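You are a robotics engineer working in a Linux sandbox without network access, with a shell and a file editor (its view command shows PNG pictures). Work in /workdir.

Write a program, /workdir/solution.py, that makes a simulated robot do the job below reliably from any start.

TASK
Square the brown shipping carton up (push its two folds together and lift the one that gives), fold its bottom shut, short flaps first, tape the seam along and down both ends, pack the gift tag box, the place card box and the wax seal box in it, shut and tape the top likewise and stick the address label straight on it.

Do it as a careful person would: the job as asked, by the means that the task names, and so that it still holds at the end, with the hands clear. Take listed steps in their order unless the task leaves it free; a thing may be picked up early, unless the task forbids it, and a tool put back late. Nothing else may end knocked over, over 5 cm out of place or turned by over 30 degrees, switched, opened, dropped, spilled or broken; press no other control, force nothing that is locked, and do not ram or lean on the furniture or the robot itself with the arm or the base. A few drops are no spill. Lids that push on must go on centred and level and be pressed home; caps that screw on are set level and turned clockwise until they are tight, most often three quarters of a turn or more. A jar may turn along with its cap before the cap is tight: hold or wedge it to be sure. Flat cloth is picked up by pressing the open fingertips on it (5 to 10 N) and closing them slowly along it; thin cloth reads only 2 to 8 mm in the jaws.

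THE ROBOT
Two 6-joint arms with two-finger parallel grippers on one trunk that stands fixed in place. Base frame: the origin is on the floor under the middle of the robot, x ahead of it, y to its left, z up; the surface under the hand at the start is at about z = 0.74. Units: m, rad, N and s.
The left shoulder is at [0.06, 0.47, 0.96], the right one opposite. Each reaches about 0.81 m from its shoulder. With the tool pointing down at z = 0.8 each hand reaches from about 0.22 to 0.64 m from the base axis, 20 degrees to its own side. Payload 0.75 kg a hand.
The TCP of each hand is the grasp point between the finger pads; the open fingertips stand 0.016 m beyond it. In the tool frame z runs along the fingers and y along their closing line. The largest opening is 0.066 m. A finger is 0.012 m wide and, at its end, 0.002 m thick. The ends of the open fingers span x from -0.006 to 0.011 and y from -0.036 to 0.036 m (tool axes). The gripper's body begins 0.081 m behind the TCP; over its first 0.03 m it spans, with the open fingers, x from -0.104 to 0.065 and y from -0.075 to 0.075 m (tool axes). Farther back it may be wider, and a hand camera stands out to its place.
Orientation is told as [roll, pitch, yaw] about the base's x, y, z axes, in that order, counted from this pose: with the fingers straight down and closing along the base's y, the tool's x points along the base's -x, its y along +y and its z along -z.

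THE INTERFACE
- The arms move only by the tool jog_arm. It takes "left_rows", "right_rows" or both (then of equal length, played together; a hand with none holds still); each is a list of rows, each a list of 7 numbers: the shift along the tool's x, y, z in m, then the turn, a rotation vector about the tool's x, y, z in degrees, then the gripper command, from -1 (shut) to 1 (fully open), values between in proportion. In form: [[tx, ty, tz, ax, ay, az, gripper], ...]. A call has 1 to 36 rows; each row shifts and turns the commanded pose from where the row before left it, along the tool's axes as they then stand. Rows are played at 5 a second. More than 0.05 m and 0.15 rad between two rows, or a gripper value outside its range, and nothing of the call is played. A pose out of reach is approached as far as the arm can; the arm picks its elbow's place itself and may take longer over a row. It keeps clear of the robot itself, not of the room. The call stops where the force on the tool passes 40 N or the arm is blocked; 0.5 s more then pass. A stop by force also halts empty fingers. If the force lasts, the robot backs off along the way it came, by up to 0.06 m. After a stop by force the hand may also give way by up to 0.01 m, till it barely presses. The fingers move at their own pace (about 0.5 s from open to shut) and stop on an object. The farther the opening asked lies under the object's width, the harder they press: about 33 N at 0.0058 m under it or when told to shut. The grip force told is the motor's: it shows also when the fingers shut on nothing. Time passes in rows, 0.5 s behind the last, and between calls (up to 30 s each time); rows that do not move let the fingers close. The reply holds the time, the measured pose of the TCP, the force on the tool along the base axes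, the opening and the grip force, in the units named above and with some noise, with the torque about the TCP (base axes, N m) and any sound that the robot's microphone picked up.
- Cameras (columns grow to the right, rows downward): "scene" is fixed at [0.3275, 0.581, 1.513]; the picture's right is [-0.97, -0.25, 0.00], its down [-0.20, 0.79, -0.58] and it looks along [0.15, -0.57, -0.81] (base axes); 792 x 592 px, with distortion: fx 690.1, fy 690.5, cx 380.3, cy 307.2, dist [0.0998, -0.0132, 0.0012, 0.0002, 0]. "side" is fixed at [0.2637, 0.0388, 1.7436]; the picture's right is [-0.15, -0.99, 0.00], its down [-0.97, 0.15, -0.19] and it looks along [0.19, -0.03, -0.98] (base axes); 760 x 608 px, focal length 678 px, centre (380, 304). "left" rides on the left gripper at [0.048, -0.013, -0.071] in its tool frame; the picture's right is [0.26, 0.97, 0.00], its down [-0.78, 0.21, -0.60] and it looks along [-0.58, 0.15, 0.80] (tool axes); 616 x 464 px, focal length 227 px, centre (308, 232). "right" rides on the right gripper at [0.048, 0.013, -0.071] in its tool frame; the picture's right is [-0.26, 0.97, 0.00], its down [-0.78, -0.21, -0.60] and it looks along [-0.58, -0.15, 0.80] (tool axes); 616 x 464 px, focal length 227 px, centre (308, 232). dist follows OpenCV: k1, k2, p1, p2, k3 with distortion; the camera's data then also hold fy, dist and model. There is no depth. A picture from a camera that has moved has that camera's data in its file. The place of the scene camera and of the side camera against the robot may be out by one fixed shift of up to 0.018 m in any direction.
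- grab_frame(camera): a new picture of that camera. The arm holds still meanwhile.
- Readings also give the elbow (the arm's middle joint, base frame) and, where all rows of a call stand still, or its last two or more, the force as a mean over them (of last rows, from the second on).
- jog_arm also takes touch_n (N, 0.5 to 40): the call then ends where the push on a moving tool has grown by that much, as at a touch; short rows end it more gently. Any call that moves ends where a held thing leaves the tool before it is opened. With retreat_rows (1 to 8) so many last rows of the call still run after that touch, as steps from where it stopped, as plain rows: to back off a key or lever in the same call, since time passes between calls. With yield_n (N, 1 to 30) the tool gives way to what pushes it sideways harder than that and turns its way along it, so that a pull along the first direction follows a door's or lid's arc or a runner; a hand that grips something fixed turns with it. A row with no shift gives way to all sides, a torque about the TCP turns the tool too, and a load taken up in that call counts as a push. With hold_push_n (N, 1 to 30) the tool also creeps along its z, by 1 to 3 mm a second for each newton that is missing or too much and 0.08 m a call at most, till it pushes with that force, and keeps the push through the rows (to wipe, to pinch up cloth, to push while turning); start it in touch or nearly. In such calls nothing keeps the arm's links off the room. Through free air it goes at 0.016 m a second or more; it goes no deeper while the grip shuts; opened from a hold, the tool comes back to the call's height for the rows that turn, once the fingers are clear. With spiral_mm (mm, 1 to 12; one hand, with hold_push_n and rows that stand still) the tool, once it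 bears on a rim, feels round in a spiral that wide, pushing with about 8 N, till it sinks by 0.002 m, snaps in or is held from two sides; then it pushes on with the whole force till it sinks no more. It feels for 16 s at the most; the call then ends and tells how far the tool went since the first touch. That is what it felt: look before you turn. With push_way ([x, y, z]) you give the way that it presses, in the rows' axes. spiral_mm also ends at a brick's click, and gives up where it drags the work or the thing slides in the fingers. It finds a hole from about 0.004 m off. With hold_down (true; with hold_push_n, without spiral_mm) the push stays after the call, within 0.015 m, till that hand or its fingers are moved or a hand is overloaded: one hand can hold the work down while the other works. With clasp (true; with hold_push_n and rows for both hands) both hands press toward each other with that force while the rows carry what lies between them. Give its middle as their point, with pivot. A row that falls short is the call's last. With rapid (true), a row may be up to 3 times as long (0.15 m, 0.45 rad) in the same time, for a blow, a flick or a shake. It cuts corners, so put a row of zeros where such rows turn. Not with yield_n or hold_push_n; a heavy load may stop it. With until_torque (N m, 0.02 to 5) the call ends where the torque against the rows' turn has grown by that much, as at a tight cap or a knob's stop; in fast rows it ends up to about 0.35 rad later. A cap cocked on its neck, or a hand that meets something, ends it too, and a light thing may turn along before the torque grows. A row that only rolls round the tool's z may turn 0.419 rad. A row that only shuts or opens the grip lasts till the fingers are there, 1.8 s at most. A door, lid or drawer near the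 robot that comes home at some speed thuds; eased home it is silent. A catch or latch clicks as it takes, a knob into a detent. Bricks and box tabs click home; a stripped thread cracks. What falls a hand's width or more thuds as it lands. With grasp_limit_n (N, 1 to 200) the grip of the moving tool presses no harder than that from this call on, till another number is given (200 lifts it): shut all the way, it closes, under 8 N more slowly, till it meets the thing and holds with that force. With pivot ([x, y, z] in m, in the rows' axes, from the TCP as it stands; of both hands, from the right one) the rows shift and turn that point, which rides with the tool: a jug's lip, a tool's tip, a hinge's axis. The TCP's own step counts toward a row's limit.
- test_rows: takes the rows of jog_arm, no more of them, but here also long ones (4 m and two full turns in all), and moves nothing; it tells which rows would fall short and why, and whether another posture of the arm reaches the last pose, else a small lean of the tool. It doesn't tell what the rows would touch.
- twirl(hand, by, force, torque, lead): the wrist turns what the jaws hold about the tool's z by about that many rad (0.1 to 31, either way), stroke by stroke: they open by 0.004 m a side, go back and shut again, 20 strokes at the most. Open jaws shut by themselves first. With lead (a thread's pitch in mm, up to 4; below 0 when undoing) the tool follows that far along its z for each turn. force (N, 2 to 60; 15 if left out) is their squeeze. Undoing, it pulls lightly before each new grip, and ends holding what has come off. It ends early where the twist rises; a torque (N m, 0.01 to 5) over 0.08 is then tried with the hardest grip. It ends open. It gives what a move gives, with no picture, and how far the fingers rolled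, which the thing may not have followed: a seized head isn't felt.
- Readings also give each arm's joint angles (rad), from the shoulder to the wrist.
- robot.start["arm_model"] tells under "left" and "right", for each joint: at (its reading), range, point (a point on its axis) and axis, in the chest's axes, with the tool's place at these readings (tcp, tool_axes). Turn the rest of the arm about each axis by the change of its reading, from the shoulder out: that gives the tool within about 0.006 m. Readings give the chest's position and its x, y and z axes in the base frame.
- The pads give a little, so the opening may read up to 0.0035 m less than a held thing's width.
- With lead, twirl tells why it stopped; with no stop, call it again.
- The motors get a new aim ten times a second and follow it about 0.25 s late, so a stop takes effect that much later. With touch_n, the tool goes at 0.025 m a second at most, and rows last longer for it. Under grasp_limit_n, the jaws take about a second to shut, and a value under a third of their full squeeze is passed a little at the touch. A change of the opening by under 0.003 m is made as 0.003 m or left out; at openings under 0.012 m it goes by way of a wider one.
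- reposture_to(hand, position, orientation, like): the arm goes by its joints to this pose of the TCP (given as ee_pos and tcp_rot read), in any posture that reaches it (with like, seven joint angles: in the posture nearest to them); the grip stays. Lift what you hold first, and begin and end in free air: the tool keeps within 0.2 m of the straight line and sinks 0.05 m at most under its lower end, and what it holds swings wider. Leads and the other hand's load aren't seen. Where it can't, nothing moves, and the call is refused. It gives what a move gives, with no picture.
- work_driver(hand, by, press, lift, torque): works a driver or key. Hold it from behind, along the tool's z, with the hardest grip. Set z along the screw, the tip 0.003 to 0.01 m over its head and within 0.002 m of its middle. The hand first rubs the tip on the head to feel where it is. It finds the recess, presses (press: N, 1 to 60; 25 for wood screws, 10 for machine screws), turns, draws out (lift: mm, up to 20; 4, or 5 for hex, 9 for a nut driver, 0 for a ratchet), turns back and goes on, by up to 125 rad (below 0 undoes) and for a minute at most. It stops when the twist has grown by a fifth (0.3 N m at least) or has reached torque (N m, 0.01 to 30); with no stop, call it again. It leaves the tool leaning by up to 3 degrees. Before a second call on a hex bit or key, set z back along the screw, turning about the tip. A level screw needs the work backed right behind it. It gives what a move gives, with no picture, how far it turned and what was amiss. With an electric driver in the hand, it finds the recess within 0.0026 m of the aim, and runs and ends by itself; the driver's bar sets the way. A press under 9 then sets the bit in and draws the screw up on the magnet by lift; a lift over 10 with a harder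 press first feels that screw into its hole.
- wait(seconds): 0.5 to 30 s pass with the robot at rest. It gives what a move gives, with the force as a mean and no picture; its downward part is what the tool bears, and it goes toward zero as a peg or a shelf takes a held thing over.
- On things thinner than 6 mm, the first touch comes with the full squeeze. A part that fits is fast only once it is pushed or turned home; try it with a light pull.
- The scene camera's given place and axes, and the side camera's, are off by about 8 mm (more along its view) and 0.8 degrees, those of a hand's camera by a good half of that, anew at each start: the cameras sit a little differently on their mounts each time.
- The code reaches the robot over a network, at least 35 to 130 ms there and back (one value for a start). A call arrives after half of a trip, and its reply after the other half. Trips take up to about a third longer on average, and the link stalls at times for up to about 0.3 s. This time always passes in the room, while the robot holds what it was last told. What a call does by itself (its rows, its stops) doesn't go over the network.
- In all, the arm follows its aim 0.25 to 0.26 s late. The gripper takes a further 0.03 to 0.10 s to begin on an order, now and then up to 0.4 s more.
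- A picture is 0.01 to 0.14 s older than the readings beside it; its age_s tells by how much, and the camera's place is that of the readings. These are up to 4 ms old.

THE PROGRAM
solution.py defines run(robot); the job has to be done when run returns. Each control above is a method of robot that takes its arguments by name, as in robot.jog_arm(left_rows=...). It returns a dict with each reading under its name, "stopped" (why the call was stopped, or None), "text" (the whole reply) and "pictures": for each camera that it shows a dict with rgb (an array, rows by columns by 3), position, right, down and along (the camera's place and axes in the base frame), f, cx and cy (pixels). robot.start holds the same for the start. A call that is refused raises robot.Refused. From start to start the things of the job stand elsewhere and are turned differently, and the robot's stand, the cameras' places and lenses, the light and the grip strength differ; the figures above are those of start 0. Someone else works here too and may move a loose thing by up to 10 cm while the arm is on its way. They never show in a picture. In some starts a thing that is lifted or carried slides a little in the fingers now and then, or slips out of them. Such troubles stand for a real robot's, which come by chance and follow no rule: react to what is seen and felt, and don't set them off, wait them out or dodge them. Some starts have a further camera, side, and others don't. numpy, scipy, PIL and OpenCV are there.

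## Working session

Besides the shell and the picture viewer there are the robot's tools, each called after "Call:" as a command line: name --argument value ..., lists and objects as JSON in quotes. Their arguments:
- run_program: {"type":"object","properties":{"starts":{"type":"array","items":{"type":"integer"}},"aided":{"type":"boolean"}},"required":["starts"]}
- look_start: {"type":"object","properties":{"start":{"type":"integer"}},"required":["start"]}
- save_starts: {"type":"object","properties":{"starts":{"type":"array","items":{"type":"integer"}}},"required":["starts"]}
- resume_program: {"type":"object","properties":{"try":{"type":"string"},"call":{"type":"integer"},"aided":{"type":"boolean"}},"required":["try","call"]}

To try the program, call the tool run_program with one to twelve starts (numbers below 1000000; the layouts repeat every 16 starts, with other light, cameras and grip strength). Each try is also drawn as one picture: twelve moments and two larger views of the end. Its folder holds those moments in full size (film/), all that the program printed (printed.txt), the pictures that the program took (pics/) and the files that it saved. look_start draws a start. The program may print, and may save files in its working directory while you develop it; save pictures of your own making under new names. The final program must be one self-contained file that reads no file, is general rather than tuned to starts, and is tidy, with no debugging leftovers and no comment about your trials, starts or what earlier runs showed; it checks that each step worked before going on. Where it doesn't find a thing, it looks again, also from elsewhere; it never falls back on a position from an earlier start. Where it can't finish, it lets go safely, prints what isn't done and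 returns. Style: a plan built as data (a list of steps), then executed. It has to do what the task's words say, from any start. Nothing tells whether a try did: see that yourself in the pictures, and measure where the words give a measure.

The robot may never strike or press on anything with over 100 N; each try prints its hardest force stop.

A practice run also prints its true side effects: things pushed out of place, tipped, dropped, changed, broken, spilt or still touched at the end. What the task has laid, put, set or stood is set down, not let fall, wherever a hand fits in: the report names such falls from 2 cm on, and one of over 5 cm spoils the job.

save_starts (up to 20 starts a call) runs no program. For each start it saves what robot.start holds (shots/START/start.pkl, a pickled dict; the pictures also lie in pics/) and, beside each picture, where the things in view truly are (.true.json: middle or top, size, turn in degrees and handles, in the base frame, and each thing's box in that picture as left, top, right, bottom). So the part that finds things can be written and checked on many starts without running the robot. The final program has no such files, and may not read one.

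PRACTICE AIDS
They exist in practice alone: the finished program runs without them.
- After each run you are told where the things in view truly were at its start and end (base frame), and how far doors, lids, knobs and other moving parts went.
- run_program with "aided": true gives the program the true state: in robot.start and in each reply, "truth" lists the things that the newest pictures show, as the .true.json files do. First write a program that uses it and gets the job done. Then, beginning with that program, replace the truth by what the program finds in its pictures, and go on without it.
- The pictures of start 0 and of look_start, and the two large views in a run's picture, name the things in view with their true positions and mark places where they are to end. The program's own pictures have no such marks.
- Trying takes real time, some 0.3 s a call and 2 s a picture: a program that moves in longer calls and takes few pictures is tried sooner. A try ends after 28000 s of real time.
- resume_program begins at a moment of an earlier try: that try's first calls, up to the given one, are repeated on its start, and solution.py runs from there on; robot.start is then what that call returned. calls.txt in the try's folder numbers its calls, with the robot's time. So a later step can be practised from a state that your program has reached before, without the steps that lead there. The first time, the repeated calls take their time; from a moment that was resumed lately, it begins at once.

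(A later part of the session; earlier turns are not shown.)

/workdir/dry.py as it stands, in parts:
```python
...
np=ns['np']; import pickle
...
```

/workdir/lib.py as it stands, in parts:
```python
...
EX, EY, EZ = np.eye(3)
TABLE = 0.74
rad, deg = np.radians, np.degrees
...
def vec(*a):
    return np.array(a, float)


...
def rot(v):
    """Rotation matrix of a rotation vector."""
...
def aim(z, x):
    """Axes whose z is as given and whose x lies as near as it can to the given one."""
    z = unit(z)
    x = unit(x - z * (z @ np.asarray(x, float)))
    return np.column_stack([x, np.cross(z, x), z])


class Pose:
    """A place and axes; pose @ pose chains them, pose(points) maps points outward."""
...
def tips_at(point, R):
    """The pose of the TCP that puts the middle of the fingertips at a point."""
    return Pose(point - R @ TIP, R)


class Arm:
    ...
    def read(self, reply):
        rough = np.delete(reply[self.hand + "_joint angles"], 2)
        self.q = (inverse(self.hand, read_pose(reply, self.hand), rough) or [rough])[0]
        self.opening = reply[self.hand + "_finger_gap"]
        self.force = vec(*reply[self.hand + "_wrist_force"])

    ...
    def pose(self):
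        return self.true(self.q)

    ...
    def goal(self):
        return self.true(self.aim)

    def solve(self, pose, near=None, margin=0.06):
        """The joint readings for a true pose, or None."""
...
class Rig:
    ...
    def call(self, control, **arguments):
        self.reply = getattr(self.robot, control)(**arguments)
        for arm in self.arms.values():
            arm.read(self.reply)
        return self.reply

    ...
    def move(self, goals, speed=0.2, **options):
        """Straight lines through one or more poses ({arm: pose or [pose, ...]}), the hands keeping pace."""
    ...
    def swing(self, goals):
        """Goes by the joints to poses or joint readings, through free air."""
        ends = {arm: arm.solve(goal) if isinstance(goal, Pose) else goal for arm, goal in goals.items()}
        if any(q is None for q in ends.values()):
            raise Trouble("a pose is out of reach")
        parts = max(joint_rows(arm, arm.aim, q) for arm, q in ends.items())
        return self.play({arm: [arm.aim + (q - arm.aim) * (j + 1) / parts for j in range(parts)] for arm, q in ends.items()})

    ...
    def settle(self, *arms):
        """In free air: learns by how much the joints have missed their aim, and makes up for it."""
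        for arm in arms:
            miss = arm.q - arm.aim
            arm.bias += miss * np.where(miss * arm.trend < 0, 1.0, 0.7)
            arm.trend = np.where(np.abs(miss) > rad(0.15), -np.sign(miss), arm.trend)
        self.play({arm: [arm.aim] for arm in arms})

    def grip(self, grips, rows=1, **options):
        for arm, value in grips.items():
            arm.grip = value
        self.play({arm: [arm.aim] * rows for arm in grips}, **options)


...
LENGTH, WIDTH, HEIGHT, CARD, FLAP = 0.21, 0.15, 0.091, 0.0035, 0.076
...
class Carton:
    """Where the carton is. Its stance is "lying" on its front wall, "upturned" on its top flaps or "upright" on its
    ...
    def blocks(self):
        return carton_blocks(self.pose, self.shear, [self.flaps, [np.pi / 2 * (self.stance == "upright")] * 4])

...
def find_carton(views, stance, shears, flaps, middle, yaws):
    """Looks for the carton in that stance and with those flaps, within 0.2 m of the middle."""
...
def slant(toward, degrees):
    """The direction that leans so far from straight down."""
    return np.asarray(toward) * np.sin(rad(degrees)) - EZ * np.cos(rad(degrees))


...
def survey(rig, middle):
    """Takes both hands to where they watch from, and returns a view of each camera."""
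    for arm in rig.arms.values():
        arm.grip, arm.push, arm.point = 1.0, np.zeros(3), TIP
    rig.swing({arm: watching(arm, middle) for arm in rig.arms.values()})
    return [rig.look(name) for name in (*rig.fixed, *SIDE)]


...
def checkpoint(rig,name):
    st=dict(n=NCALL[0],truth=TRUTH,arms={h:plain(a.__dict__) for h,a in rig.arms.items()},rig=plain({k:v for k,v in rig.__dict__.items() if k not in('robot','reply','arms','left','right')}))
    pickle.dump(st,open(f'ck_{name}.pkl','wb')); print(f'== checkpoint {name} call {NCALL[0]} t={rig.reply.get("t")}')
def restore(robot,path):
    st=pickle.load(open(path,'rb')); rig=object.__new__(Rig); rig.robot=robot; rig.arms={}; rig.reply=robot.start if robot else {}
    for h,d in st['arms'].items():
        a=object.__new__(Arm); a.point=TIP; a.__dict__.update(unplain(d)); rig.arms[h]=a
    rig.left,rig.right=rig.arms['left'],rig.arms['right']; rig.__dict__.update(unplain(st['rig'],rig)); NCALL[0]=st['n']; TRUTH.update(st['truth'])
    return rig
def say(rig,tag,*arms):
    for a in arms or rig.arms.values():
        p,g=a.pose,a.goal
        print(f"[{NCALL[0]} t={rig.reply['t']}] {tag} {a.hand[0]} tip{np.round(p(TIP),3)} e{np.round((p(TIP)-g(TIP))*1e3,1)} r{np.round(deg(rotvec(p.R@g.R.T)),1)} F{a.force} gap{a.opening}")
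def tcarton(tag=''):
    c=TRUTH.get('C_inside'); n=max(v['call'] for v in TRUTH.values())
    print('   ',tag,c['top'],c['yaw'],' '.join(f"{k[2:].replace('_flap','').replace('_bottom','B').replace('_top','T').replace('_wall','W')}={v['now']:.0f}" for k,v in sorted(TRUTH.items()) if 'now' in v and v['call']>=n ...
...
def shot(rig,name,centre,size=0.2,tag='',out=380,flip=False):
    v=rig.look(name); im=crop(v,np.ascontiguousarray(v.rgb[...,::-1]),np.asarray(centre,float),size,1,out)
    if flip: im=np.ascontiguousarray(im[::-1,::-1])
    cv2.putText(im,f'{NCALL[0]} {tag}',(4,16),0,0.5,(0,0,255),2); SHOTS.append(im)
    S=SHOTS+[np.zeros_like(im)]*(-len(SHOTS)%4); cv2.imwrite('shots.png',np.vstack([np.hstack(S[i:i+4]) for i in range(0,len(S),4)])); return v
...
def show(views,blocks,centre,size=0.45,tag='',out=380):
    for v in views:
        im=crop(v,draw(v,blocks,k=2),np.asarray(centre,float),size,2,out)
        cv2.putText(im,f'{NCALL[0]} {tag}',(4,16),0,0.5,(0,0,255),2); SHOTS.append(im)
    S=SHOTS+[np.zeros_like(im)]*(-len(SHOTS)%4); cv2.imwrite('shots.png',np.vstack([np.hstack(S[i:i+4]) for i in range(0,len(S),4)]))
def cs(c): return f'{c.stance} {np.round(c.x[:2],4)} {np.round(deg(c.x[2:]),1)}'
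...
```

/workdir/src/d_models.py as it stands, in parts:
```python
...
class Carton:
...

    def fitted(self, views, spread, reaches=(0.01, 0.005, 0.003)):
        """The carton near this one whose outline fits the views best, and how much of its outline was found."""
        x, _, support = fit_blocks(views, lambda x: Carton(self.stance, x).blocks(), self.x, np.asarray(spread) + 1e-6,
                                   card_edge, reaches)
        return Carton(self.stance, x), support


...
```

```bash
cd /workdir && cat > t.py <<'EOF'
from lib import *
rig=restore(None,'/workdir/runs/033_start15/ck_square.pkl')
L,R=rig.left,rig.right
c=Carton('lying',vec(0.5026,0.0175,rad(-84.3),rad(86.2))); u,v=c.u,c.w
top=WIDTH+CARD/2
def track(arm,path,near):
    qs=[]
    for p in path:
        q=arm.solve(p,qs[-1] if qs else near)
        if q is None: return None
        qs.append(q)
    return np.array(qs)
for dest in ((0.42,0.02),(0.45,0.02),(0.42,0.08)):
  for al in (-10,0,10,20,30,40,50):
    for du in (-0.04,0):
      a=rad(al); out=[]
      for sx in (1,-1):
        G=tips_at(vec(du,-0.1215+0.026,top),aim(vec(np.sin(a),np.cos(a),0),sx*vec(np.cos(a),-np.sin(a),0)))
        piv=vec(0,0.1215,-CARD); p0=c.pose(piv); p1=vec(*dest,TABLE)-0.078*v
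        def held(th):
            Rm=c.pose.R@rot(-rad(th)*EX); s=np.clip(th/90,0,1)
            return Pose(p0+(p1-p0)*s-Rm@piv,Rm)@G
        for near in (vec(0,0,0,0,1.5,0),vec(0,0,0,0,-1.5,0)):
            qs=track(L,[held(t) for t in range(0,91,5)],near)
            if qs is not None: out.append(f'sx{sx} q5min{deg(np.abs(qs[:,4]).min()):.0f} q3min{deg(qs[:,2].min()):.0f} jump{deg(np.abs(np.diff(qs,axis=0)).max()):.0f} q4 {deg(qs[0,3]):.0f}..{deg(qs[-1,3]):.0f}')
      print(dest,al,du,out[:3])
EOF
python3 t.py | cut -c1-200
```

```text
(0.42, 0.02) -10 -0.04 []
(0.42, 0.02) -10 0 []
(0.42, 0.02) 0 -0.04 []
(0.42, 0.02) 0 0 []
(0.42, 0.02) 10 -0.04 ['sx1 q5min52 q3min32 jump189 q4 -107..8', 'sx1 q5min52 q3min32 jump177 q4 73..8', 'sx-1 q5min53 q3min24 jump11 q4 -107..8']
(0.42, 0.02) 10 0 []
(0.42, 0.02) 20 -0.04 ['sx1 q5min38 q3min52 jump192 q4 -120..16', 'sx1 q5min38 q3min52 jump175 q4 60..16', 'sx-1 q5min39 q3min48 jump12 q4 -119..16']
(0.42, 0.02) 20 0 ['sx1 q5min41 q3min33 jump191 q4 -117..15', 'sx1 q5min41 q3min33 jump175 q4 63..15', 'sx-1 q5min43 q3min25 jump11 q4 -116..15']
(0.42, 0.02) 30 -0.04 ['sx1 q5min23 q3min65 jump199 q4 -134..26', 'sx1 q5min23 q3min65 jump173 q4 46..26', 'sx-1 q5min24 q3min62 jump19 q4 -133..25']
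(0.42, 0.02) 30 0 ['sx1 q5min26 q3min53 jump197 q4 -131..24', 'sx1 q5min26 q3min53 jump173 q4 49..24', 'sx-1 q5min28 q3min49 jump17 q4 -130..24']
(0.42, 0.02) 40 -0.04 ['sx1 q5min8 q3min74 jump153 q4 29..39', 'sx1 q5min8 q3min74 jump153 q4 29..39', 'sx-1 q5min9 q3min73 jump48 q4 -149..38']
(0.42, 0.02) 40 0 ['sx1 q5min11 q3min65 jump169 q4 33..36', 'sx1 q5min11 q3min65 jump169 q4 33..36', 'sx-1 q5min13 q3min63 jump34 q4 -146..36']
(0.42, 0.02) 50 -0.04 ['sx1 q5min9 q3min82 jump137 q4 12..55', 'sx1 q5min9 q3min82 jump137 q4 12..55', 'sx-1 q5min7 q3min81 jump53 q4 13..-126']
(0.42, 0.02) 50 0 ['sx1 q5min5 q3min74 jump108 q4 16..52', 'sx1 q5min5 q3min74 jump108 q4 16..52', 'sx-1 q5min4 q3min73 jump93 q4 17..-129']
(0.45, 0.02) -10 -0.04 []
(0.45, 0.02) -10 0 []
(0.45, 0.02) 0 -0.04 []
(0.45, 0.02) 0 0 []
(0.45, 0.02) 10 -0.04 []
(0.45, 0.02) 10 0 []
(0.45, 0.02) 20 -0.04 ['sx1 q5min37 q3min36 jump193 q4 -120..16', 'sx1 q5min37 q3min36 jump175 q4 60..16', 'sx-1 q5min38 q3min31 jump13 q4 -119..16']
(0.45, 0.02) 20 0 []
(0.45, 0.02) 30 -0.04 ['sx1 q5min22 q3min53 jump201 q4 -134..26', 'sx1 q5min22 q3min53 jump173 q4 46..26', 'sx-1 q5min23 q3min51 jump20 q4 -133..25']
(0.45, 0.02) 30 0 ['sx1 q5min25 q3min38 jump198 q4 -131..24', 'sx1 q5min25 q3min38 jump174 q4 49..24', 'sx-1 q5min27 q3min32 jump18 q4 -130..23']
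(0.45, 0.02) 40 -0.04 ['sx1 q5min7 q3min65 jump158 q4 29..38', 'sx1 q5min7 q3min65 jump158 q4 29..38', 'sx-1 q5min8 q3min63 jump52 q4 -149..37']
(0.45, 0.02) 40 0 ['sx1 q5min10 q3min54 jump160 q4 33..35', 'sx1 q5min10 q3min54 jump160 q4 33..35', 'sx-1 q5min12 q3min51 jump36 q4 -146..35']
(0.45, 0.02) 50 -0.04 ['sx1 q5min10 q3min73 jump139 q4 12..53', 'sx1 q5min10 q3min73 jump139 q4 12..53', 'sx-1 q5min8 q3min72 jump50 q4 13..-128']
(0.45, 0.02) 50 0 ['sx1 q5min6 q3min65 jump113 q4 16..50', 'sx1 q5min6 q3min65 jump113 q4 16..50', 'sx-1 q5min5 q3min63 jump83 q4 17..-131']
(0.42, 0.08) -10 -0.04 []
(0.42, 0.08) -10 0 []
(0.42, 0.08) 0 -0.04 ['sx1 q5min63 q3min40 jump187 q4 -97..1', 'sx1 q5min63 q3min40 jump177 q4 83..1', 'sx-1 q5min64 q3min36 jump7 q4 -97..1']
(0.42, 0.08) 0 0 []
(0.42, 0.08) 10 -0.04 ['sx1 q5min50 q3min55 jump189 q4 -107..9', 'sx1 q5min50 q3min55 jump176 q4 73..9', 'sx-1 q5min51 q3min53 jump9 q4 -107..8']
(0.42, 0.08) 10 0 ['sx1 q5min53 q3min40 jump188 q4 -105..8', 'sx1 q5min53 q3min40 jump177 q4 75..8', 'sx-1 q5min54 q3min35 jump9 q4 -104..8']
(0.42, 0.08) 20 -0.04 ['sx1 q5min35 q3min67 jump193 q4 -120..18', 'sx1 q5min35 q3min67 jump174 q4 60..18', 'sx-1 q5min37 q3min64 jump13 q4 -119..17']
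(0.42, 0.08) 20 0 ['sx1 q5min39 q3min56 jump192 q4 -117..16', 'sx1 q5min39 q3min56 jump175 q4 63..16', 'sx-1 q5min40 q3min53 jump12 q4 -116..16']
(0.42, 0.08) 30 -0.04 ['sx1 q5min20 q3min76 jump201 q4 -134..29', 'sx1 q5min20 q3min76 jump168 q4 46..29', 'sx-1 q5min22 q3min74 jump22 q4 -133..28']
(0.42, 0.08) 30 0 ['sx1 q5min24 q3min68 jump198 q4 -131..27', 'sx1 q5min24 q3min68 jump172 q4 49..27', 'sx-1 q5min25 q3min65 jump18 q4 -130..26']
(0.42, 0.08) 40 -0.04 ['sx1 q5min6 q3min84 jump154 q4 29..42', 'sx1 q5min6 q3min84 jump154 q4 29..42', 'sx-1 q5min7 q3min82 jump69 q4 -149..41']
(0.42, 0.08) 40 0 ['sx1 q5min9 q3min77 jump153 q4 33..40', 'sx1 q5min9 q3min77 jump153 q4 33..40', 'sx-1 q5min10 q3min75 jump44 q4 -146..39']
(0.42, 0.08) 50 -0.04 ['sx1 q5min12 q3min90 jump146 q4 12..57', 'sx1 q5min12 q3min90 jump146 q4 12..57', 'sx-1 q5min11 q3min89 jump41 q4 13..-123']
(0.42, 0.08) 50 0 ['sx1 q5min8 q3min84 jump131 q4 16..56', 'sx1 q5min8 q3min84 jump131 q4 16..56', 'sx-1 q5min7 q3min83 jump60 q4 17..-125']
```

```bash
cd /workdir && cat > e.py <<'EOF'
RESUME='/workdir/runs/033_start15/ck_square.pkl'
def main(rig):
    L,R=rig.left,rig.right
    c=Carton('lying',vec(0.5026,0.0175,rad(-84.3),rad(86.2)))
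    u,v=c.u,c.w
    top=WIDTH*np.sin(c.shear)+CARD/2
    al=rad(25)
    G=tips_at(vec(-0.01,-0.1215+0.026,top),aim(vec(np.sin(al),np.cos(al),0),-vec(np.cos(al),-np.sin(al),0)))
    P0=c.pose@G; back=-0.045*P0.R[:,2]
    L.grip=0.2
    rig.swing({L:L.solve(P0+(back+0.08*EZ),vec(0,0,0,-2,1.3,1))}); rig.move({L:P0+back}); rig.settle(L)
    rig.move({L:P0},0.08); say(rig,'at',L); shot(rig,'scene',P0.p,0.4,'at')
    rig.grip({L:-1},3); say(rig,'grip',L); tcarton()
    piv=vec(0,0.1215,-CARD); p0=c.pose(piv); p1=vec(0.44,0.03,TABLE)-0.078*v
    def held(th):
        Rm=c.pose.R@rot(-rad(th)*EX)
        s=np.clip(th/75,0,1)
        return Pose(p0+(p1-p0)*s-Rm@piv,Rm)@G
    for a,b in ((0,30),(30,60),(60,90)):
        rig.move({L:[held(t) for t in np.arange(a+5,b+1,5)]},0.1); say(rig,f'th{b}',L); shot(rig,'scene',vec(0.48,0,0.85),0.5,f'{b}'); tcarton()
    rig.grip({L:0.3},2); rig.move({L:L.goal+-0.06*L.goal.R[:,2]},0.1)
    views=survey(rig,vec(0.45,0.02))
    c,s=find_carton(views,'upturned',[rad(90)],[0]*4,vec(0.45,0.02),[c.x[2]]); print(cs(c),s); tcarton()
    show(views,c.blocks(),vec(0.45,0.02,0.85))
    rig.cx=c.x; checkpoint(rig,'stand')
EOF
./mk e.py && python3 dry.py
```

```text
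dry ok, t= 21.4
```

Call:
resume_program --try "033_start15" --call 90 --aided true

```text
start 15: the program ran to its end; ended at 151 s after 19 calls; force stops 0; side effects: none; picture: runs/039_start15/film.png
truly, at the start (base frame, m): brown shipping carton middle [0.482, 0.034, 0.742], turned -87.0 degrees; gift tag box middle [0.605, -0.354, 0.764], turned -165.0 degrees; brown shipping carton inside top [0.443, 0.032, 0.818], turned -87.0 degrees; place card box middle [0.462, -0.381, 0.763], turned -165.0 degrees; wax seal box middle [0.513, -0.29, 0.766], turned -165.0 degrees; address label middle [0.383, 0.266, 0.815], turned -103.0 degrees; brown shipping carton left bottom flap middle [0.401, 0.06, 0.748], turned to 0.0 degrees (shut 90.0, open 0.0); brown shipping carton front bottom flap middle [0.399, 0.029, 0.742], turned to 0.0 degrees (shut 90.0, open 0.0); brown shipping carton left wall middle [0.481, 0.064, 0.748], turned to 2.0 degrees (shut 90.0, open 0.0); label feeder middle [0.427, 0.256, 0.777], turned -103.0 degrees; brown shipping carton back bottom flap middle [0.406, -0.12, 0.751], turned to 0.0 degrees (shut 90.0, open 0.0); brown shipping carton left top flap middle [0.561, 0.068, 0.748], turned to 0.0 degrees (shut 90.0, open 0.0); brown shipping carton front top flap middle [0.566, 0.038, 0.742], turned to 0.0 degrees (shut 90.0, open 0.0); brown shipping carton back wall middle [0.49, -0.116, 0.751], turned to 178.0 degrees (shut 90.0, open 0.0); brown shipping carton back top flap middle [0.574, -0.112, 0.751], turned to 0.0 degrees (shut 90.0, open 0.0); red tape gun middle [0.58, 0.33, 0.769], turned -90.0 degrees
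truly, at the end (base frame, m): brown shipping carton middle [0.362, 0.028, 0.861], turned -84.0 degrees; gift tag box middle [0.605, -0.354, 0.764], turned -165.0 degrees; brown shipping carton inside top [0.438, 0.035, 0.901], turned -84.0 degrees; place card box middle [0.462, -0.381, 0.763], turned -165.0 degrees; wax seal box middle [0.511, -0.267, 0.766], turned -166.0 degrees; address label middle [0.383, 0.266, 0.815], turned -103.0 degrees; brown shipping carton left bottom flap middle [0.428, 0.135, 0.941], turned to 0.3 degrees (shut 90.0, open 0.0); brown shipping carton right bottom flap middle [0.449, -0.078, 0.941], turned to -0.0 degrees (shut 90.0, open 0.0); brown shipping carton front bottom flap middle [0.362, 0.028, 0.945], turned to 0.0 degrees (shut 90.0, open 0.0); brown shipping carton left wall middle [0.428, 0.135, 0.861], turned to 84.6 degrees (shut 90.0, open 0.0); brown shipping carton right wall middle [0.449, -0.078, 0.861], turned to 84.6 degrees (shut 90.0, open 0.0); brown shipping carton back bottom flap middle [0.515, 0.029, 0.945], turned to -0.4 degrees (shut 90.0, open 0.0); label feeder middle [0.427, 0.256, 0.777], turned -103.0 degrees; brown shipping carton left top flap middle [0.428, 0.135, 0.782], turned to 0.2 degrees (shut 90.0, open 0.0); brown shipping carton right top flap middle [0.449, -0.078, 0.782], turned to 0.0 degrees (shut 90.0, open 0.0); brown shipping carton front top flap middle [0.363, 0.028, 0.778], turned to 1.5 degrees (shut 90.0, open 0.0)
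truly, parts that move: brown shipping carton left bottom flap turns from 90 (shut) to 0 (open) degrees: 0 at the start, 0 to 0.3 on the way, 0.3 at the end; brown shipping carton front bottom flap turns from 90 (shut) to 0 (open) degrees: 0 at the start, 0 to 0 on the way, 0 at the end; brown shipping carton left wall turns from 90 (shut) to 0 (open) degrees: 2 at the start, 2 to 86.4 on the way, 84.6 at the end; brown shipping carton back bottom flap turns from 90 (shut) to 0 (open) degrees: 0 at the start, -2.6 to 1.4 on the way, -0.4 at the end; brown shipping carton left top flap turns from 90 (shut) to 0 (open) degrees: 0 at the start, 0 to 0.2 on the way, 0.2 at the end; brown shipping carton front top flap turns from 90 (shut) to 0 (open) degrees: 0 at the start, 0 to 1.5 on the way, 1.5 at the end; brown shipping carton back wall turns from 90 (shut) to 0 (open) degrees: 178 at the start, 93.6 to 178 on the way, 95.4 at the end; brown shipping carton back top flap turns from 90 (shut) to 0 (open) degrees: 0 at the start, 0 to 0 on the way, 0 at the end
```

```bash
cd /workdir && ./last
```

```text
## runs/039_start15
[94 t=133.1] at l tip[0.408 0.018 0.894] e[ 1.2 -0.4 -0.5] r[ 0.1 -0.1  0.4] F[-3.2  7.3  4.7] gap0.04
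[96 t=134.7] grip l tip[0.408 0.016 0.895] e[ 0.9 -2.  -0.4] r[ 0.3 -0.2 -0.2] F[-1.9  3.9  2.5] gap0.0025
     [0.458, 0.013, 0.819] -84.0 backB=1 backT=0 backW=94 frontB=0 frontT=1 leftB=0 leftT=0 leftW=86 rightB=-0 rightT=0 rightW=86
[97 t=137.7] th30 l tip[0.409 0.024 0.98 ] e[ 0.9 -1.4 -2.6] r[0.2 0.1 0.1] F[-0.3 -1.  -6.2] gap0.0025
     [0.415, 0.017, 0.885] -84.0 backB=-1 backT=0 backW=94 frontB=0 leftB=0 leftT=0 leftW=86 rightB=-0 rightT=0 rightW=86
[99 t=141.0] th60 l tip[0.442 0.036 1.006] e[ 3.1 -0.6  0.2] r[-0.  -0.4 -0. ] F[-6.7  9.6 -2.9] gap0.0025
     [0.402, 0.024, 0.916] -84.0 backB=-3 backT=0 backW=94 frontB=0 leftB=0 leftT=0 leftW=86 rightB=-0 rightT=0 rightW=86
[101 t=144.2] th90 l tip[0.518 0.048 0.957] e[2.1 0.5 0.3] r[-0.3 -0.1  0.3] F[-16.4  11.9  -4.8] gap0.0025
     [0.437, 0.035, 0.902] -84.0 backB=-0 backT=0 backW=95 frontB=0 leftB=0 leftT=0 leftW=85 rightB=-0 rightT=0 rightW=85
upturned [0.4448 0.0288] [-84.1  84.5  -1.   -0.7   1.4   0.2] 0.6486187845303868
     [0.438, 0.035, 0.901] -84.0 backB=-0 frontB=0 frontT=2 leftB=0 leftT=0 leftW=85 rightB=-0 rightT=0 rightW=85
== checkpoint stand call 109 t=149.9
```

View /workdir/v/s.png

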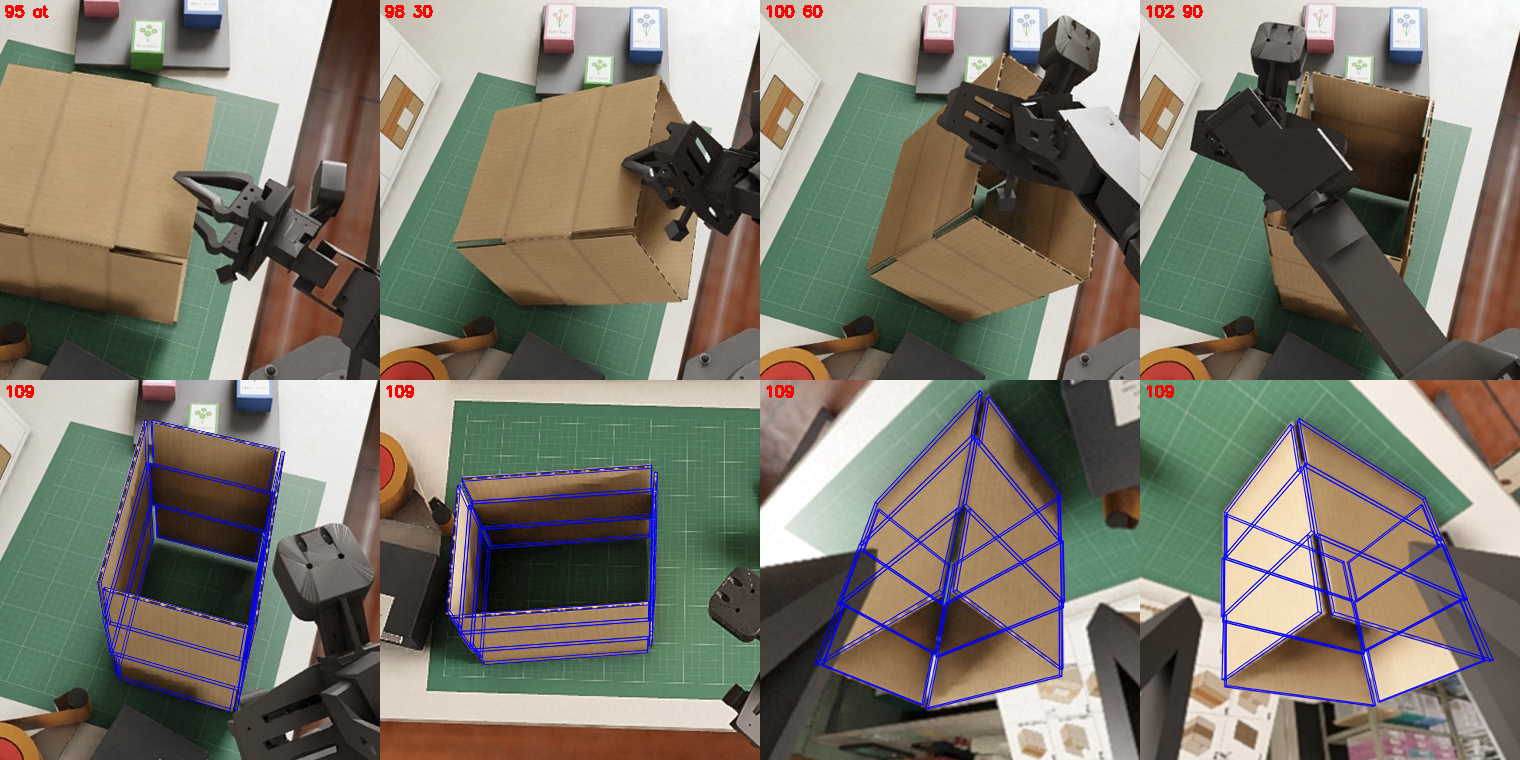

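```bash
cd /workdir
python3 - <<'EOF'
import re
s=open('src/d_models.py').read()
s=s.replace('''    def fitted(self, views, spread''','''    def hinge(self, k):
        """Standing: the frame in the middle of a flap's crease, with x into the carton and z up."""
        wall, half = self.blocks()[3 * k]
        return Pose(wall(-half[1] * EY), aim(EZ, wall.R[:, 2]))

    def fitted(self, views, spread''')
open('src/d_models.py','w').write(s)
EOF
cat > e.py <<'EOF'
RESUME='/workdir/runs/039_start15/ck_stand.pkl'
def main(rig):
    L,R=rig.left,rig.right
    c=Carton('upturned',rig.cx)
    Hs={L:c.hinge(3),R:c.hinge(1)}
    def at(a,th,r=None,off=0):
        H=Hs[a]; t=rad(th); r=np.interp(th,[0,90,140],[0.062,0.055,0.045])
        p=H(r*vec(np.sin(t),0,np.cos(t))+(CARD/2+0.002+off)*vec(-np.cos(t),0,np.sin(t)))
        return tips_at(p,aim(slant(H.R[:,0],np.interp(th,[0,60,130],[40,35,12])),-c.w))
    for a in Hs: a.grip=-1
    rig.swing({a:at(a,0,off=0.03)+0.05*EZ for a in Hs}); rig.move({a:at(a,0,off=0.015) for a in Hs}); rig.settle(L,R)
    for lo,hi in ((-10,30),(30,60),(60,90),(90,120),(120,145)):
        rig.move({a:[at(a,t) for t in np.arange(lo+5,hi+1,5)] for a in Hs},0.1); say(rig,f'th{hi}'); shot(rig,'scene',vec(0.45,0.03,0.9),0.4,f'{hi}'); tcarton()
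    rig.call('wait',seconds=6); say(rig,'held'); tcarton()
    rig.move({a:at(a,145)+0.1*EZ for a in Hs},0.1); tcarton()
    views=survey(rig,vec(0.45,0.02)); tcarton()
    c,s=Carton('upturned',np.r_[c.x[:4],0,rad(90),0,rad(90)]).fitted(views,[0.01,0.01,0.1,0.1,0.05,0.2,0.05,0.2]); print(cs(c),s)
    show(views[:3],c.blocks(),vec(0.45,0.02,0.85))
    rig.cx=c.x; checkpoint(rig,'short')
EOF
./mk e.py && python3 dry.py
```

```text
dry ok, t= 23.400000000000002
```

Call:
resume_program --try "039_start15" --call 109 --aided true

```text
start 15: the program ran to its end; ended at 177 s after 20 calls; force stops 0; side effects: none; picture: runs/040_start15/film.png
truly, at the start (base frame, m): brown shipping carton middle [0.482, 0.034, 0.742], turned -87.0 degrees; gift tag box middle [0.605, -0.354, 0.764], turned -165.0 degrees; brown shipping carton inside top [0.443, 0.032, 0.818], turned -87.0 degrees; place card box middle [0.462, -0.381, 0.763], turned -165.0 degrees; wax seal box middle [0.513, -0.29, 0.766], turned -165.0 degrees; address label middle [0.383, 0.266, 0.815], turned -103.0 degrees; brown shipping carton left bottom flap middle [0.401, 0.06, 0.748], turned to 0.0 degrees (shut 90.0, open 0.0); brown shipping carton front bottom flap middle [0.399, 0.029, 0.742], turned to 0.0 degrees (shut 90.0, open 0.0); brown shipping carton left wall middle [0.481, 0.064, 0.748], turned to 2.0 degrees (shut 90.0, open 0.0); label feeder middle [0.427, 0.256, 0.777], turned -103.0 degrees; brown shipping carton back bottom flap middle [0.406, -0.12, 0.751], turned to 0.0 degrees (shut 90.0, open 0.0); brown shipping carton left top flap middle [0.561, 0.068, 0.748], turned to 0.0 degrees (shut 90.0, open 0.0); brown shipping carton front top flap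 middle [0.566, 0.038, 0.742], turned to 0.0 degrees (shut 90.0, open 0.0); brown shipping carton back wall middle [0.49, -0.116, 0.751], turned to 178.0 degrees (shut 90.0, open 0.0); brown shipping carton back top flap middle [0.574, -0.112, 0.751], turned to 0.0 degrees (shut 90.0, open 0.0); red tape gun middle [0.58, 0.33, 0.769], turned -90.0 degrees
truly, at the end (base frame, m): brown shipping carton middle [0.352, 0.022, 0.861], turned -83.0 degrees; gift tag box middle [0.605, -0.354, 0.764], turned -165.0 degrees; brown shipping carton inside top [0.428, 0.032, 0.901], turned -83.0 degrees; place card box middle [0.462, -0.381, 0.763], turned -165.0 degrees; wax seal box middle [0.511, -0.267, 0.766], turned -166.0 degrees; address label middle [0.383, 0.266, 0.815], turned -103.0 degrees; brown shipping carton left bottom flap middle [0.419, 0.098, 0.912], turned to 77.3 degrees (shut 90.0, open 0.0); brown shipping carton front bottom flap middle [0.351, 0.022, 0.945], turned to -1.5 degrees (shut 90.0, open 0.0); brown shipping carton left wall middle [0.415, 0.135, 0.861], turned to 88.0 degrees (shut 90.0, open 0.0); brown shipping carton right bottom flap middle [0.438, -0.039, 0.91], turned to 80.4 degrees (shut 90.0, open 0.0); brown shipping carton right wall middle [0.442, -0.077, 0.861], turned to 88.0 degrees (shut 90.0, open 0.0); brown shipping carton back bottom flap middle [0.506, 0.037, 0.945], turned to -1.5 degrees (shut 90.0, open 0.0); label feeder middle [0.427, 0.256, 0.777], turned -103.0 degrees; brown shipping carton left top flap middle [0.415, 0.135, 0.782], turned to 0.2 degrees (shut 90.0, open 0.0); brown shipping carton right top flap middle [0.442, -0.077, 0.782], turned to 0.0 degrees (shut 90.0, open 0.0); brown shipping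 carton back wall middle [0.505, 0.036, 0.861], turned to 92.0 degrees (shut 90.0, open 0.0)
truly, parts that move: brown shipping carton left bottom flap turns from 90 (shut) to 0 (open) degrees: 0 at the start, 0 to 130 on the way, 77.3 at the end; brown shipping carton front bottom flap turns from 90 (shut) to 0 (open) degrees: 0 at the start, -2.6 to 0 on the way, -1.5 at the end; brown shipping carton left wall turns from 90 (shut) to 0 (open) degrees: 2 at the start, 2 to 88 on the way, 88 at the end; brown shipping carton back bottom flap turns from 90 (shut) to 0 (open) degrees: 0 at the start, -2.7 to 1.4 on the way, -1.5 at the end; brown shipping carton left top flap turns from 90 (shut) to 0 (open) degrees: 0 at the start, 0 to 0.2 on the way, 0.2 at the end; brown shipping carton front top flap turns from 90 (shut) to 0 (open) degrees: 0 at the start, 0 to 1.5 on the way, 1.5 at the end; brown shipping carton back wall turns from 90 (shut) to 0 (open) degrees: 178 at the start, 92 to 178 on the way, 92 at the end; brown shipping carton back top flap turns from 90 (shut) to 0 (open) degrees: 0 at the start, -1.1 to 0.9 on the way, -0.7 at the end
```

```bash
cd /workdir && ./last
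```

```text
## runs/040_start15
[113 t=157.2] th30 l tip[0.444 0.118 0.957] e[10.1 10.1  0.4] r[ 0.1 -0.5  1.4] F[-7.6 10.   1.5] gap0.0
[113 t=157.2] th30 r tip[ 0.469 -0.064  0.957] e[ 13.5 -13.4   0.9] r[-0.1 -0.4 -1.4] F[ -8.6 -11.5  -0.1] gap0.0
     [0.442, 0.035, 0.901] -83.0 backB=-0 backT=1 backW=96 frontB=0 leftB=20 leftT=0 leftW=84 rightB=18 rightT=0 rightW=84
[115 t=159.2] th60 l tip[0.445 0.094 0.941] e[11.1  7.3  5.9] r[-0.5 -0.7  1.4] F[-7.1  8.9  3.7] gap0.0
[115 t=159.2] th60 r tip[ 0.469 -0.039  0.941] e[13.7 -9.5  5.9] r[ 0.5 -0.9 -1.3] F[ -7.6 -10.2   3.9] gap0.0
     [0.441, 0.035, 0.901] -83.0 backB=-3 backT=1 backW=95 frontB=-3 leftB=50 leftT=0 leftW=85 rightB=50 rightT=0 rightW=85
[117 t=161.4] th90 l tip[0.443 0.083 0.913] e[8.6 3.5 6.7] r[-0.6 -0.9  1.1] F[-4.2  5.4  3.5] gap0.0
[117 t=161.4] th90 r tip[ 0.461 -0.024  0.915] e[ 6.  -1.6  8.2] r[ 0.7 -0.5 -0.3] F[-9.1 -9.1  3.5] gap0.0
     [0.437, 0.033, 0.901] -83.0 backB=-2 backT=-1 backW=93 frontB=-2 leftB=82 leftT=0 leftW=87 rightB=82 rightT=0 rightW=87
[119 t=163.5] th120 l tip[0.434 0.085 0.887] e[ 0.1 -5.7  5.5] r[-0.9 -0.7 -0. ] F[-7.7  4.5  2.1] gap0.0
[119 t=163.5] th120 r tip[ 0.453 -0.026  0.889] e[-2.1  6.8  6.9] r[ 0.8 -0.4  0.5] F[-9.8 -7.7  0.4] gap0.0
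     [0.429, 0.032, 0.901] -83.0 backB=-2 backT=-1 backW=92 frontB=-2 leftB=110 leftT=0 leftW=87 rightB=111 rightT=0 rightW=88
[121 t=165.4] th145 l tip[0.431 0.097 0.874] e[-3.2 -9.1  5.7] r[-0.7 -0.5 -0.6] F[ 10.2 -11.8   1.4] gap0.0
[121 t=165.4] th145 r tip[ 0.45  -0.039  0.872] e[-5.6  9.6  3.4] r[ 0.7 -0.   1. ] F[12.7 15.9  1.5] gap0.0
     [0.427, 0.032, 0.901] -83.0 backB=-2 backT=-1 backW=92 frontB=-2 leftB=130 leftT=0 leftW=88 rightB=135 rightT=0 rightW=88
[123 t=172.2] held l tip[0.431 0.098 0.875] e[-3.4 -8.4  6.4] r[-0.7 -0.5 -0.5] F[ 6.6 -9.9  0.4] gap0.0
[123 t=172.2] held r tip[ 0.45  -0.04   0.872] e[-5.9  8.8  3.7] r[ 0.7 -0.1  0.9] F[ 9.9 12.2 -0.1] gap0.0
     [0.427, 0.032, 0.901] -83.0 backB=-2 backT=-1 backW=92 frontB=-2 leftB=130 leftT=0 leftW=88 rightB=135 rightT=0 rightW=88
     [0.428, 0.032, 0.901] -83.0 backB=-2 backT=-1 backW=92 frontB=-2 leftB=77 leftT=0 leftW=88 rightB=80 rightT=0 rightW=88
     [0.428, 0.032, 0.901] -83.0 backB=-2 backW=92 frontB=-2 leftB=77 leftT=0 leftW=88 rightB=80 rightT=0 rightW=88
upturned [0.4351 0.0295] [-82.6  87.6  -1.1  81.5   0.3  77.4] 0.6927502876869965
== checkpoint short call 129 t=176.3
```

View /workdir/v/s.png

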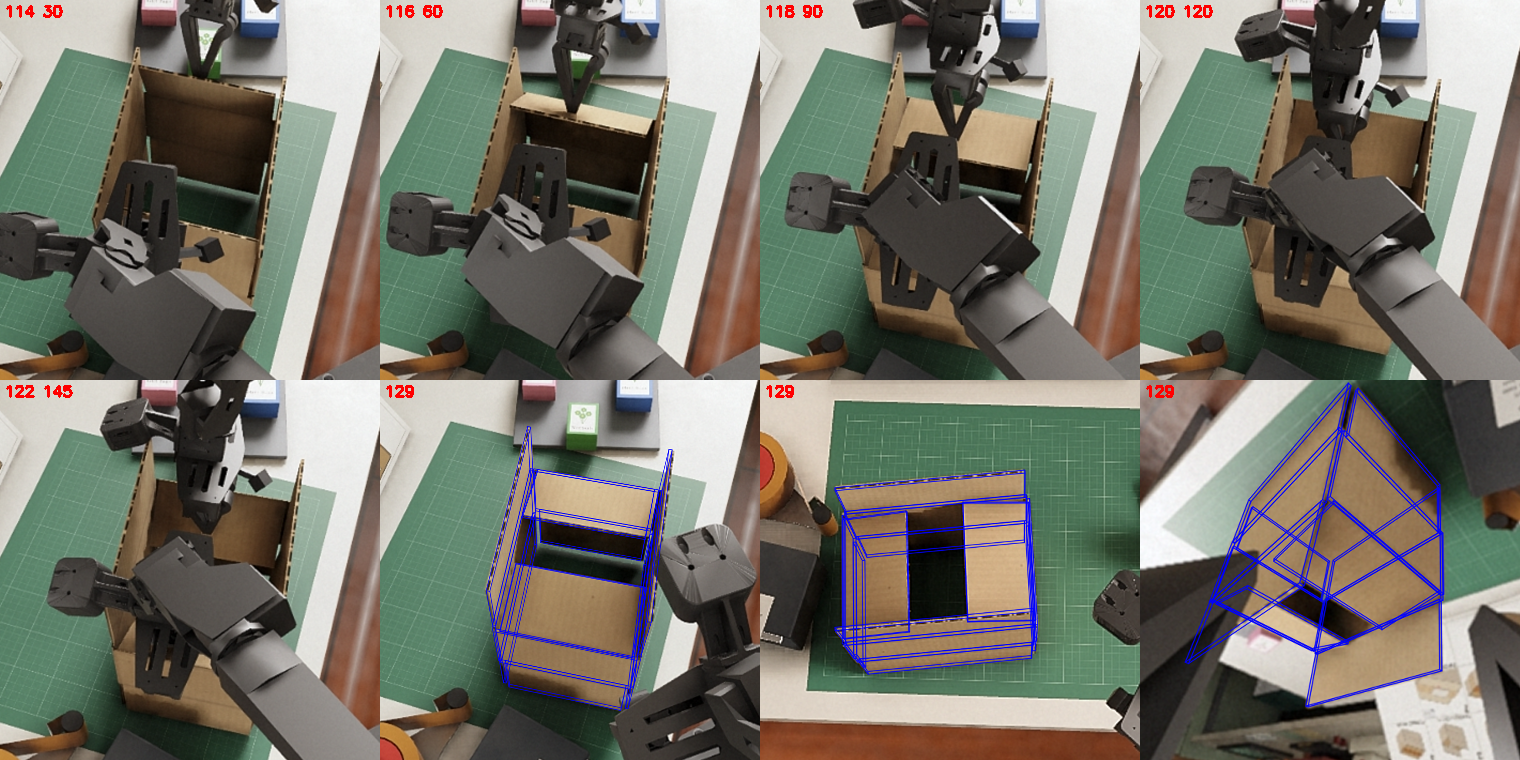

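```bash
cd /workdir
sed -n '/^def main/,$p' runs/025_start15/solution.py; sed -n '/^def main/,$p' runs/029_start15/solution.py
cat > e.py <<'EOF'
RESUME='/workdir/runs/040_start15/ck_short.pkl'
def main(rig):
    L,R=rig.left,rig.right
    c=Carton('upturned',rig.cx)
    Hs={L:c.hinge(2),R:c.hinge(0)}
    def at(a,th,r=None,off=0):
        H=Hs[a]; t=rad(th); r=np.interp(th,[0,90],[0.064,0.058])
        p=H(r*vec(np.sin(t),0,np.cos(t))+(CARD/2+0.005*np.cos(t)+0.002+off)*vec(-np.cos(t),0,np.sin(t)))-a.side*c.u*np.interp(th,[30,90],[0,0.025])
        return tips_at(p,aim(slant(a.side*c.u,42),-c.w))
    for a in Hs: a.grip=-1
    rig.swing({a:at(a,0,off=0.02)+0.06*EZ for a in Hs}); rig.move({a:at(a,0,off=0.015) for a in Hs}); rig.settle(L,R)
    for lo,hi in ((-5,15),(15,30),(30,60),(60,90),(90,105)):
        t=rad(hi)
        for a in Hs: a.push=6*(np.cos(t)*Hs[a].R[:,0]-np.sin(t)*EZ)
        rig.move({a:[at(a,t) for t in np.arange(lo+5,hi+1,5)] for a in Hs},0.1); say(rig,f'th{hi}'); shot(rig,'scene',vec(0.45,0.03,0.9),0.4,f'{hi}'); tcarton()
    rig.call('wait',seconds=8); say(rig,'held'); tcarton()
    for a in Hs: a.push=0*EZ
    rig.move({a:[at(a,t) for t in (90,75,60,45,30,15)]+[at(a,15)+0.05*EZ] for a in Hs},0.1); tcarton()
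    views=survey(rig,vec(0.45,0.02)); tcarton()
    c,s=Carton('upturned',np.r_[c.x[:4],rad(40),rad(80),rad(40),rad(80)]).fitted(views,[0.01,0.01,0.1,0.1,0.2,0.1,0.2,0.1]); print(cs(c),s)
    show(views[:3],c.blocks(),vec(0.45,0.02,0.85))
    rig.cx=c.x; checkpoint(rig,'long')
EOF
./mk e.py && python3 dry.py
```

```text
def main(rig):
    L,R=rig.left,rig.right
    G=Pose(vec(0.594,0.295,0.769),rot(rad(-90)*EZ))
    ga=rad(42); z=vec(np.sin(ga),0,-np.cos(ga))
    H=tips_at(vec(-0.072,-0.029,-0.018),aim(z,-EX))
    def tg(tag): g=TRUTH['red_tape_gun']; print('   gun',tag,g['centre'],g['yaw'],g['tilt'],g['call'],'model',np.round((L.pose@H.inv())((-0.035,-0.014,0)),3))
    L.grip=0.4
    rig.swing({L:G@H+0.1*EZ}); rig.move({L:G@H+0.045*EZ}); rig.settle(L); rig.move({L:G@H},0.1); say(rig,'at',L); snap(rig,'left','side'); tg('before')
    rig.grip({L:-1},4); say(rig,'shut',L); print(rig.reply['left_grip_force']); tg('held')
    L.load=(0.35,H.inv()((-0.005,-0.008,-0.003)))
    rig.move({L:G@H+0.14*EZ},0.1); say(rig,'up',L); print(np.round(deg(L.q-L.aim),2)); snap(rig,'left','scene'); tg('up')
    rig.call('wait',seconds=3); tg('wait')
    def gun(p,phi,t=EY):
        a=-(np.cos(rad(phi))*t+np.sin(rad(phi))*EZ); c=np.cross(EZ,t)
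        Rg=np.column_stack([a,np.cross(c,a),c]); return Pose(p-Rg@ROLLER,Rg)@H
    print(np.round(L.q,2),L.solve(gun(vec(0.49,-0.08,0.86),30)))
    rig.move({L:G@H+vec(-0.08,-0.1,0.2)})
    rig.swing({L:gun(vec(0.49,-0.08,0.86),30)}); say(rig,'upright',L); print(np.round(deg(L.q-L.aim),2),np.round(L.q,2)); snap(rig,'left','scene','side'); tg('vert')
    rig.H=H
    checkpoint(rig,'gun')
def main(rig):
    L,R=rig.left,rig.right; H=rig.H+vec(0,0,0.0025)
    def roller(): return (L.pose@H.inv())(ROLLER)
    def tg(tag): g=TRUTH['red_tape_gun']; print('   gun',tag,np.round((np.array(g['centre'])-(L.pose@H.inv())((-0.035,-0.014,0)))*1e3),g['yaw'],g['tilt'],'roller',np.round(roller(),4),'q',np.round(L.q,2),rig.reply['left_wrist_torque'])
    def gun(p,phi,t=EY):
        a=-(np.cos(rad(phi))*t+np.sin(rad(phi))*EZ); c=np.cross(EZ,t)
        Rg=np.column_stack([a,np.cross(c,a),c]); return Pose(p-Rg@ROLLER,Rg)@H
    R.grip=1
    RR=aim(heading(rad(5))*np.cos(rad(42))-EZ*np.sin(rad(42)),-EZ)
    L.load=(0.4,L.load[1]); L.point=H.inv()(ROLLER)
    z=0.754+0.0125
    rig.swing({L:gun(vec(0.49,0.0,0.90),70)})
    # close-up
    for eye in (vec(0.39,-0.005,0.91),):
        Rt=aim(vec(1,0.15,-0.1),EZ); 
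        T=Pose(eye-Rt@R.eye().p,Rt)
        RR2=aim(vec(1,0.1,-0.75),EZ); T=Pose(eye-RR2@R.eye().p,RR2)
    R.grip=-1
    p=vec(0.39,-0.07,0.752)
    rig.swing({R:tips_at(p+0.08*EZ,RR)}); rig.move({R:tips_at(p+0.005*EZ,RR)}); R.push=-10*EZ; rig.move({R:tips_at(p-0.002*EZ,RR)},0.05); say(rig,'hold',R)
    for phi,y0,F,x in ((70,0.04,22,0.49),(100,0.10,12,0.47)):
        rig.move({L:gun(vec(x,y0,z+0.05),phi)},0.15); rig.settle(L); say(rig,'over',L)
        rig.move({L:gun(vec(x,y0,z),phi)},0.05); L.push=-F*EZ
        rig.move({L:gun(vec(x,y0,z-0.005),phi)},0.01); rig.call('wait',seconds=1.5); say(rig,'down',L); shot(rig,'right',roller(),0.15,f'down{phi}',flip=True); tg('down')
        for y in (0.04,):
            rig.move({L:gun(vec(x,y0+y,z-0.005),phi)},0.03); say(rig,f'y{y}',L); shot(rig,'right',roller(),0.2,flip=True); tg('')
        L.push=0*EZ; rig.move({L:gun(vec(x,y0+y+0.01,z+0.03),phi)},0.05); say(rig,'lifted',L); shot(rig,'right',roller(),0.2,flip=True); tg('')
        shot(rig,'side',roller(),0.3); tcarton()
dry ok, t= 24.599999999999998
```

Call:
resume_program --try "040_start15" --call 129 --aided true

```text
start 15: the program ran to its end; ended at 205 s after 20 calls; force stops 2, the hardest at 44 N; side effects: none; picture: runs/041_start15/film.png
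truly, at the start (base frame, m): brown shipping carton middle [0.482, 0.034, 0.742], turned -87.0 degrees; gift tag box middle [0.605, -0.354, 0.764], turned -165.0 degrees; brown shipping carton inside top [0.443, 0.032, 0.818], turned -87.0 degrees; place card box middle [0.462, -0.381, 0.763], turned -165.0 degrees; wax seal box middle [0.513, -0.29, 0.766], turned -165.0 degrees; address label middle [0.383, 0.266, 0.815], turned -103.0 degrees; brown shipping carton left bottom flap middle [0.401, 0.06, 0.748], turned to 0.0 degrees (shut 90.0, open 0.0); brown shipping carton front bottom flap middle [0.399, 0.029, 0.742], turned to 0.0 degrees (shut 90.0, open 0.0); brown shipping carton left wall middle [0.481, 0.064, 0.748], turned to 2.0 degrees (shut 90.0, open 0.0); label feeder middle [0.427, 0.256, 0.777], turned -103.0 degrees; brown shipping carton back bottom flap middle [0.406, -0.12, 0.751], turned to 0.0 degrees (shut 90.0, open 0.0); brown shipping carton left top flap middle [0.561, 0.068, 0.748], turned to 0.0 degrees (shut 90.0, open 0.0); brown shipping carton front top flap middle [0.566, 0.038, 0.742], turned to 0.0 degrees (shut 90.0, open 0.0); brown shipping carton back wall middle [0.49, -0.116, 0.751], turned to 178.0 degrees (shut 90.0, open 0.0); brown shipping carton back top flap middle [0.574, -0.112, 0.751], turned to 0.0 degrees (shut 90.0, open 0.0); red tape gun middle [0.58, 0.33, 0.769], turned -90.0 degrees
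truly, at the end (base frame, m): brown shipping carton middle [0.344, 0.009, 0.861], turned -51.0 degrees; gift tag box middle [0.605, -0.354, 0.764], turned -165.0 degrees; brown shipping carton inside top [0.404, 0.057, 0.901], turned -51.0 degrees; place card box middle [0.462, -0.381, 0.763], turned -165.0 degrees; wax seal box middle [0.511, -0.267, 0.766], turned -166.0 degrees; address label middle [0.383, 0.266, 0.815], turned -102.0 degrees; brown shipping carton left bottom flap middle [0.361, 0.109, 0.912], turned to 77.4 degrees (shut 90.0, open 0.0); brown shipping carton left wall middle [0.339, 0.139, 0.861], turned to 88.3 degrees (shut 90.0, open 0.0); brown shipping carton front bottom flap middle [0.346, 0.011, 0.945], turned to 4.9 degrees (shut 90.0, open 0.0); brown shipping carton back bottom flap middle [0.465, 0.1, 0.945], turned to 4.3 degrees (shut 90.0, open 0.0); brown shipping carton right bottom flap middle [0.449, 0.002, 0.91], turned to 79.9 degrees (shut 90.0, open 0.0); brown shipping carton back wall middle [0.467, 0.101, 0.861], turned to 91.7 degrees (shut 90.0, open 0.0); brown shipping carton left top flap middle [0.339, 0.138, 0.782], turned to 1.4 degrees (shut 90.0, open 0.0); brown shipping carton right wall middle [0.472, -0.028, 0.861], turned to 88.3 degrees (shut 90.0, open 0.0); label feeder middle [0.427, 0.257, 0.777], turned -102.0 degrees; brown shipping carton front top flap middle [0.344, 0.009, 0.778], turned to -0.3 degrees (shut 90.0, open 0.0)
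truly, parts that move: brown shipping carton left bottom flap turns from 90 (shut) to 0 (open) degrees: 0 at the start, 0 to 130 on the way, 77.4 at the end; brown shipping carton front bottom flap turns from 90 (shut) to 0 (open) degrees: 0 at the start, -2.6 to 17.1 on the way, 4.9 at the end; brown shipping carton left wall turns from 90 (shut) to 0 (open) degrees: 2 at the start, 2 to 90 on the way, 88.3 at the end; brown shipping carton back bottom flap turns from 90 (shut) to 0 (open) degrees: 0 at the start, -2.7 to 15.6 on the way, 4.3 at the end; brown shipping carton left top flap turns from 90 (shut) to 0 (open) degrees: 0 at the start, 0 to 1.6 on the way, 1.4 at the end; brown shipping carton front top flap turns from 90 (shut) to 0 (open) degrees: 0 at the start, -0.6 to 1.5 on the way, -0.3 at the end; brown shipping carton back wall turns from 90 (shut) to 0 (open) degrees: 178 at the start, 89.9 to 178 on the way, 91.7 at the end; brown shipping carton back top flap turns from 90 (shut) to 0 (open) degrees: 0 at the start, -1.1 to 0.9 on the way, 0.2 at the end
```

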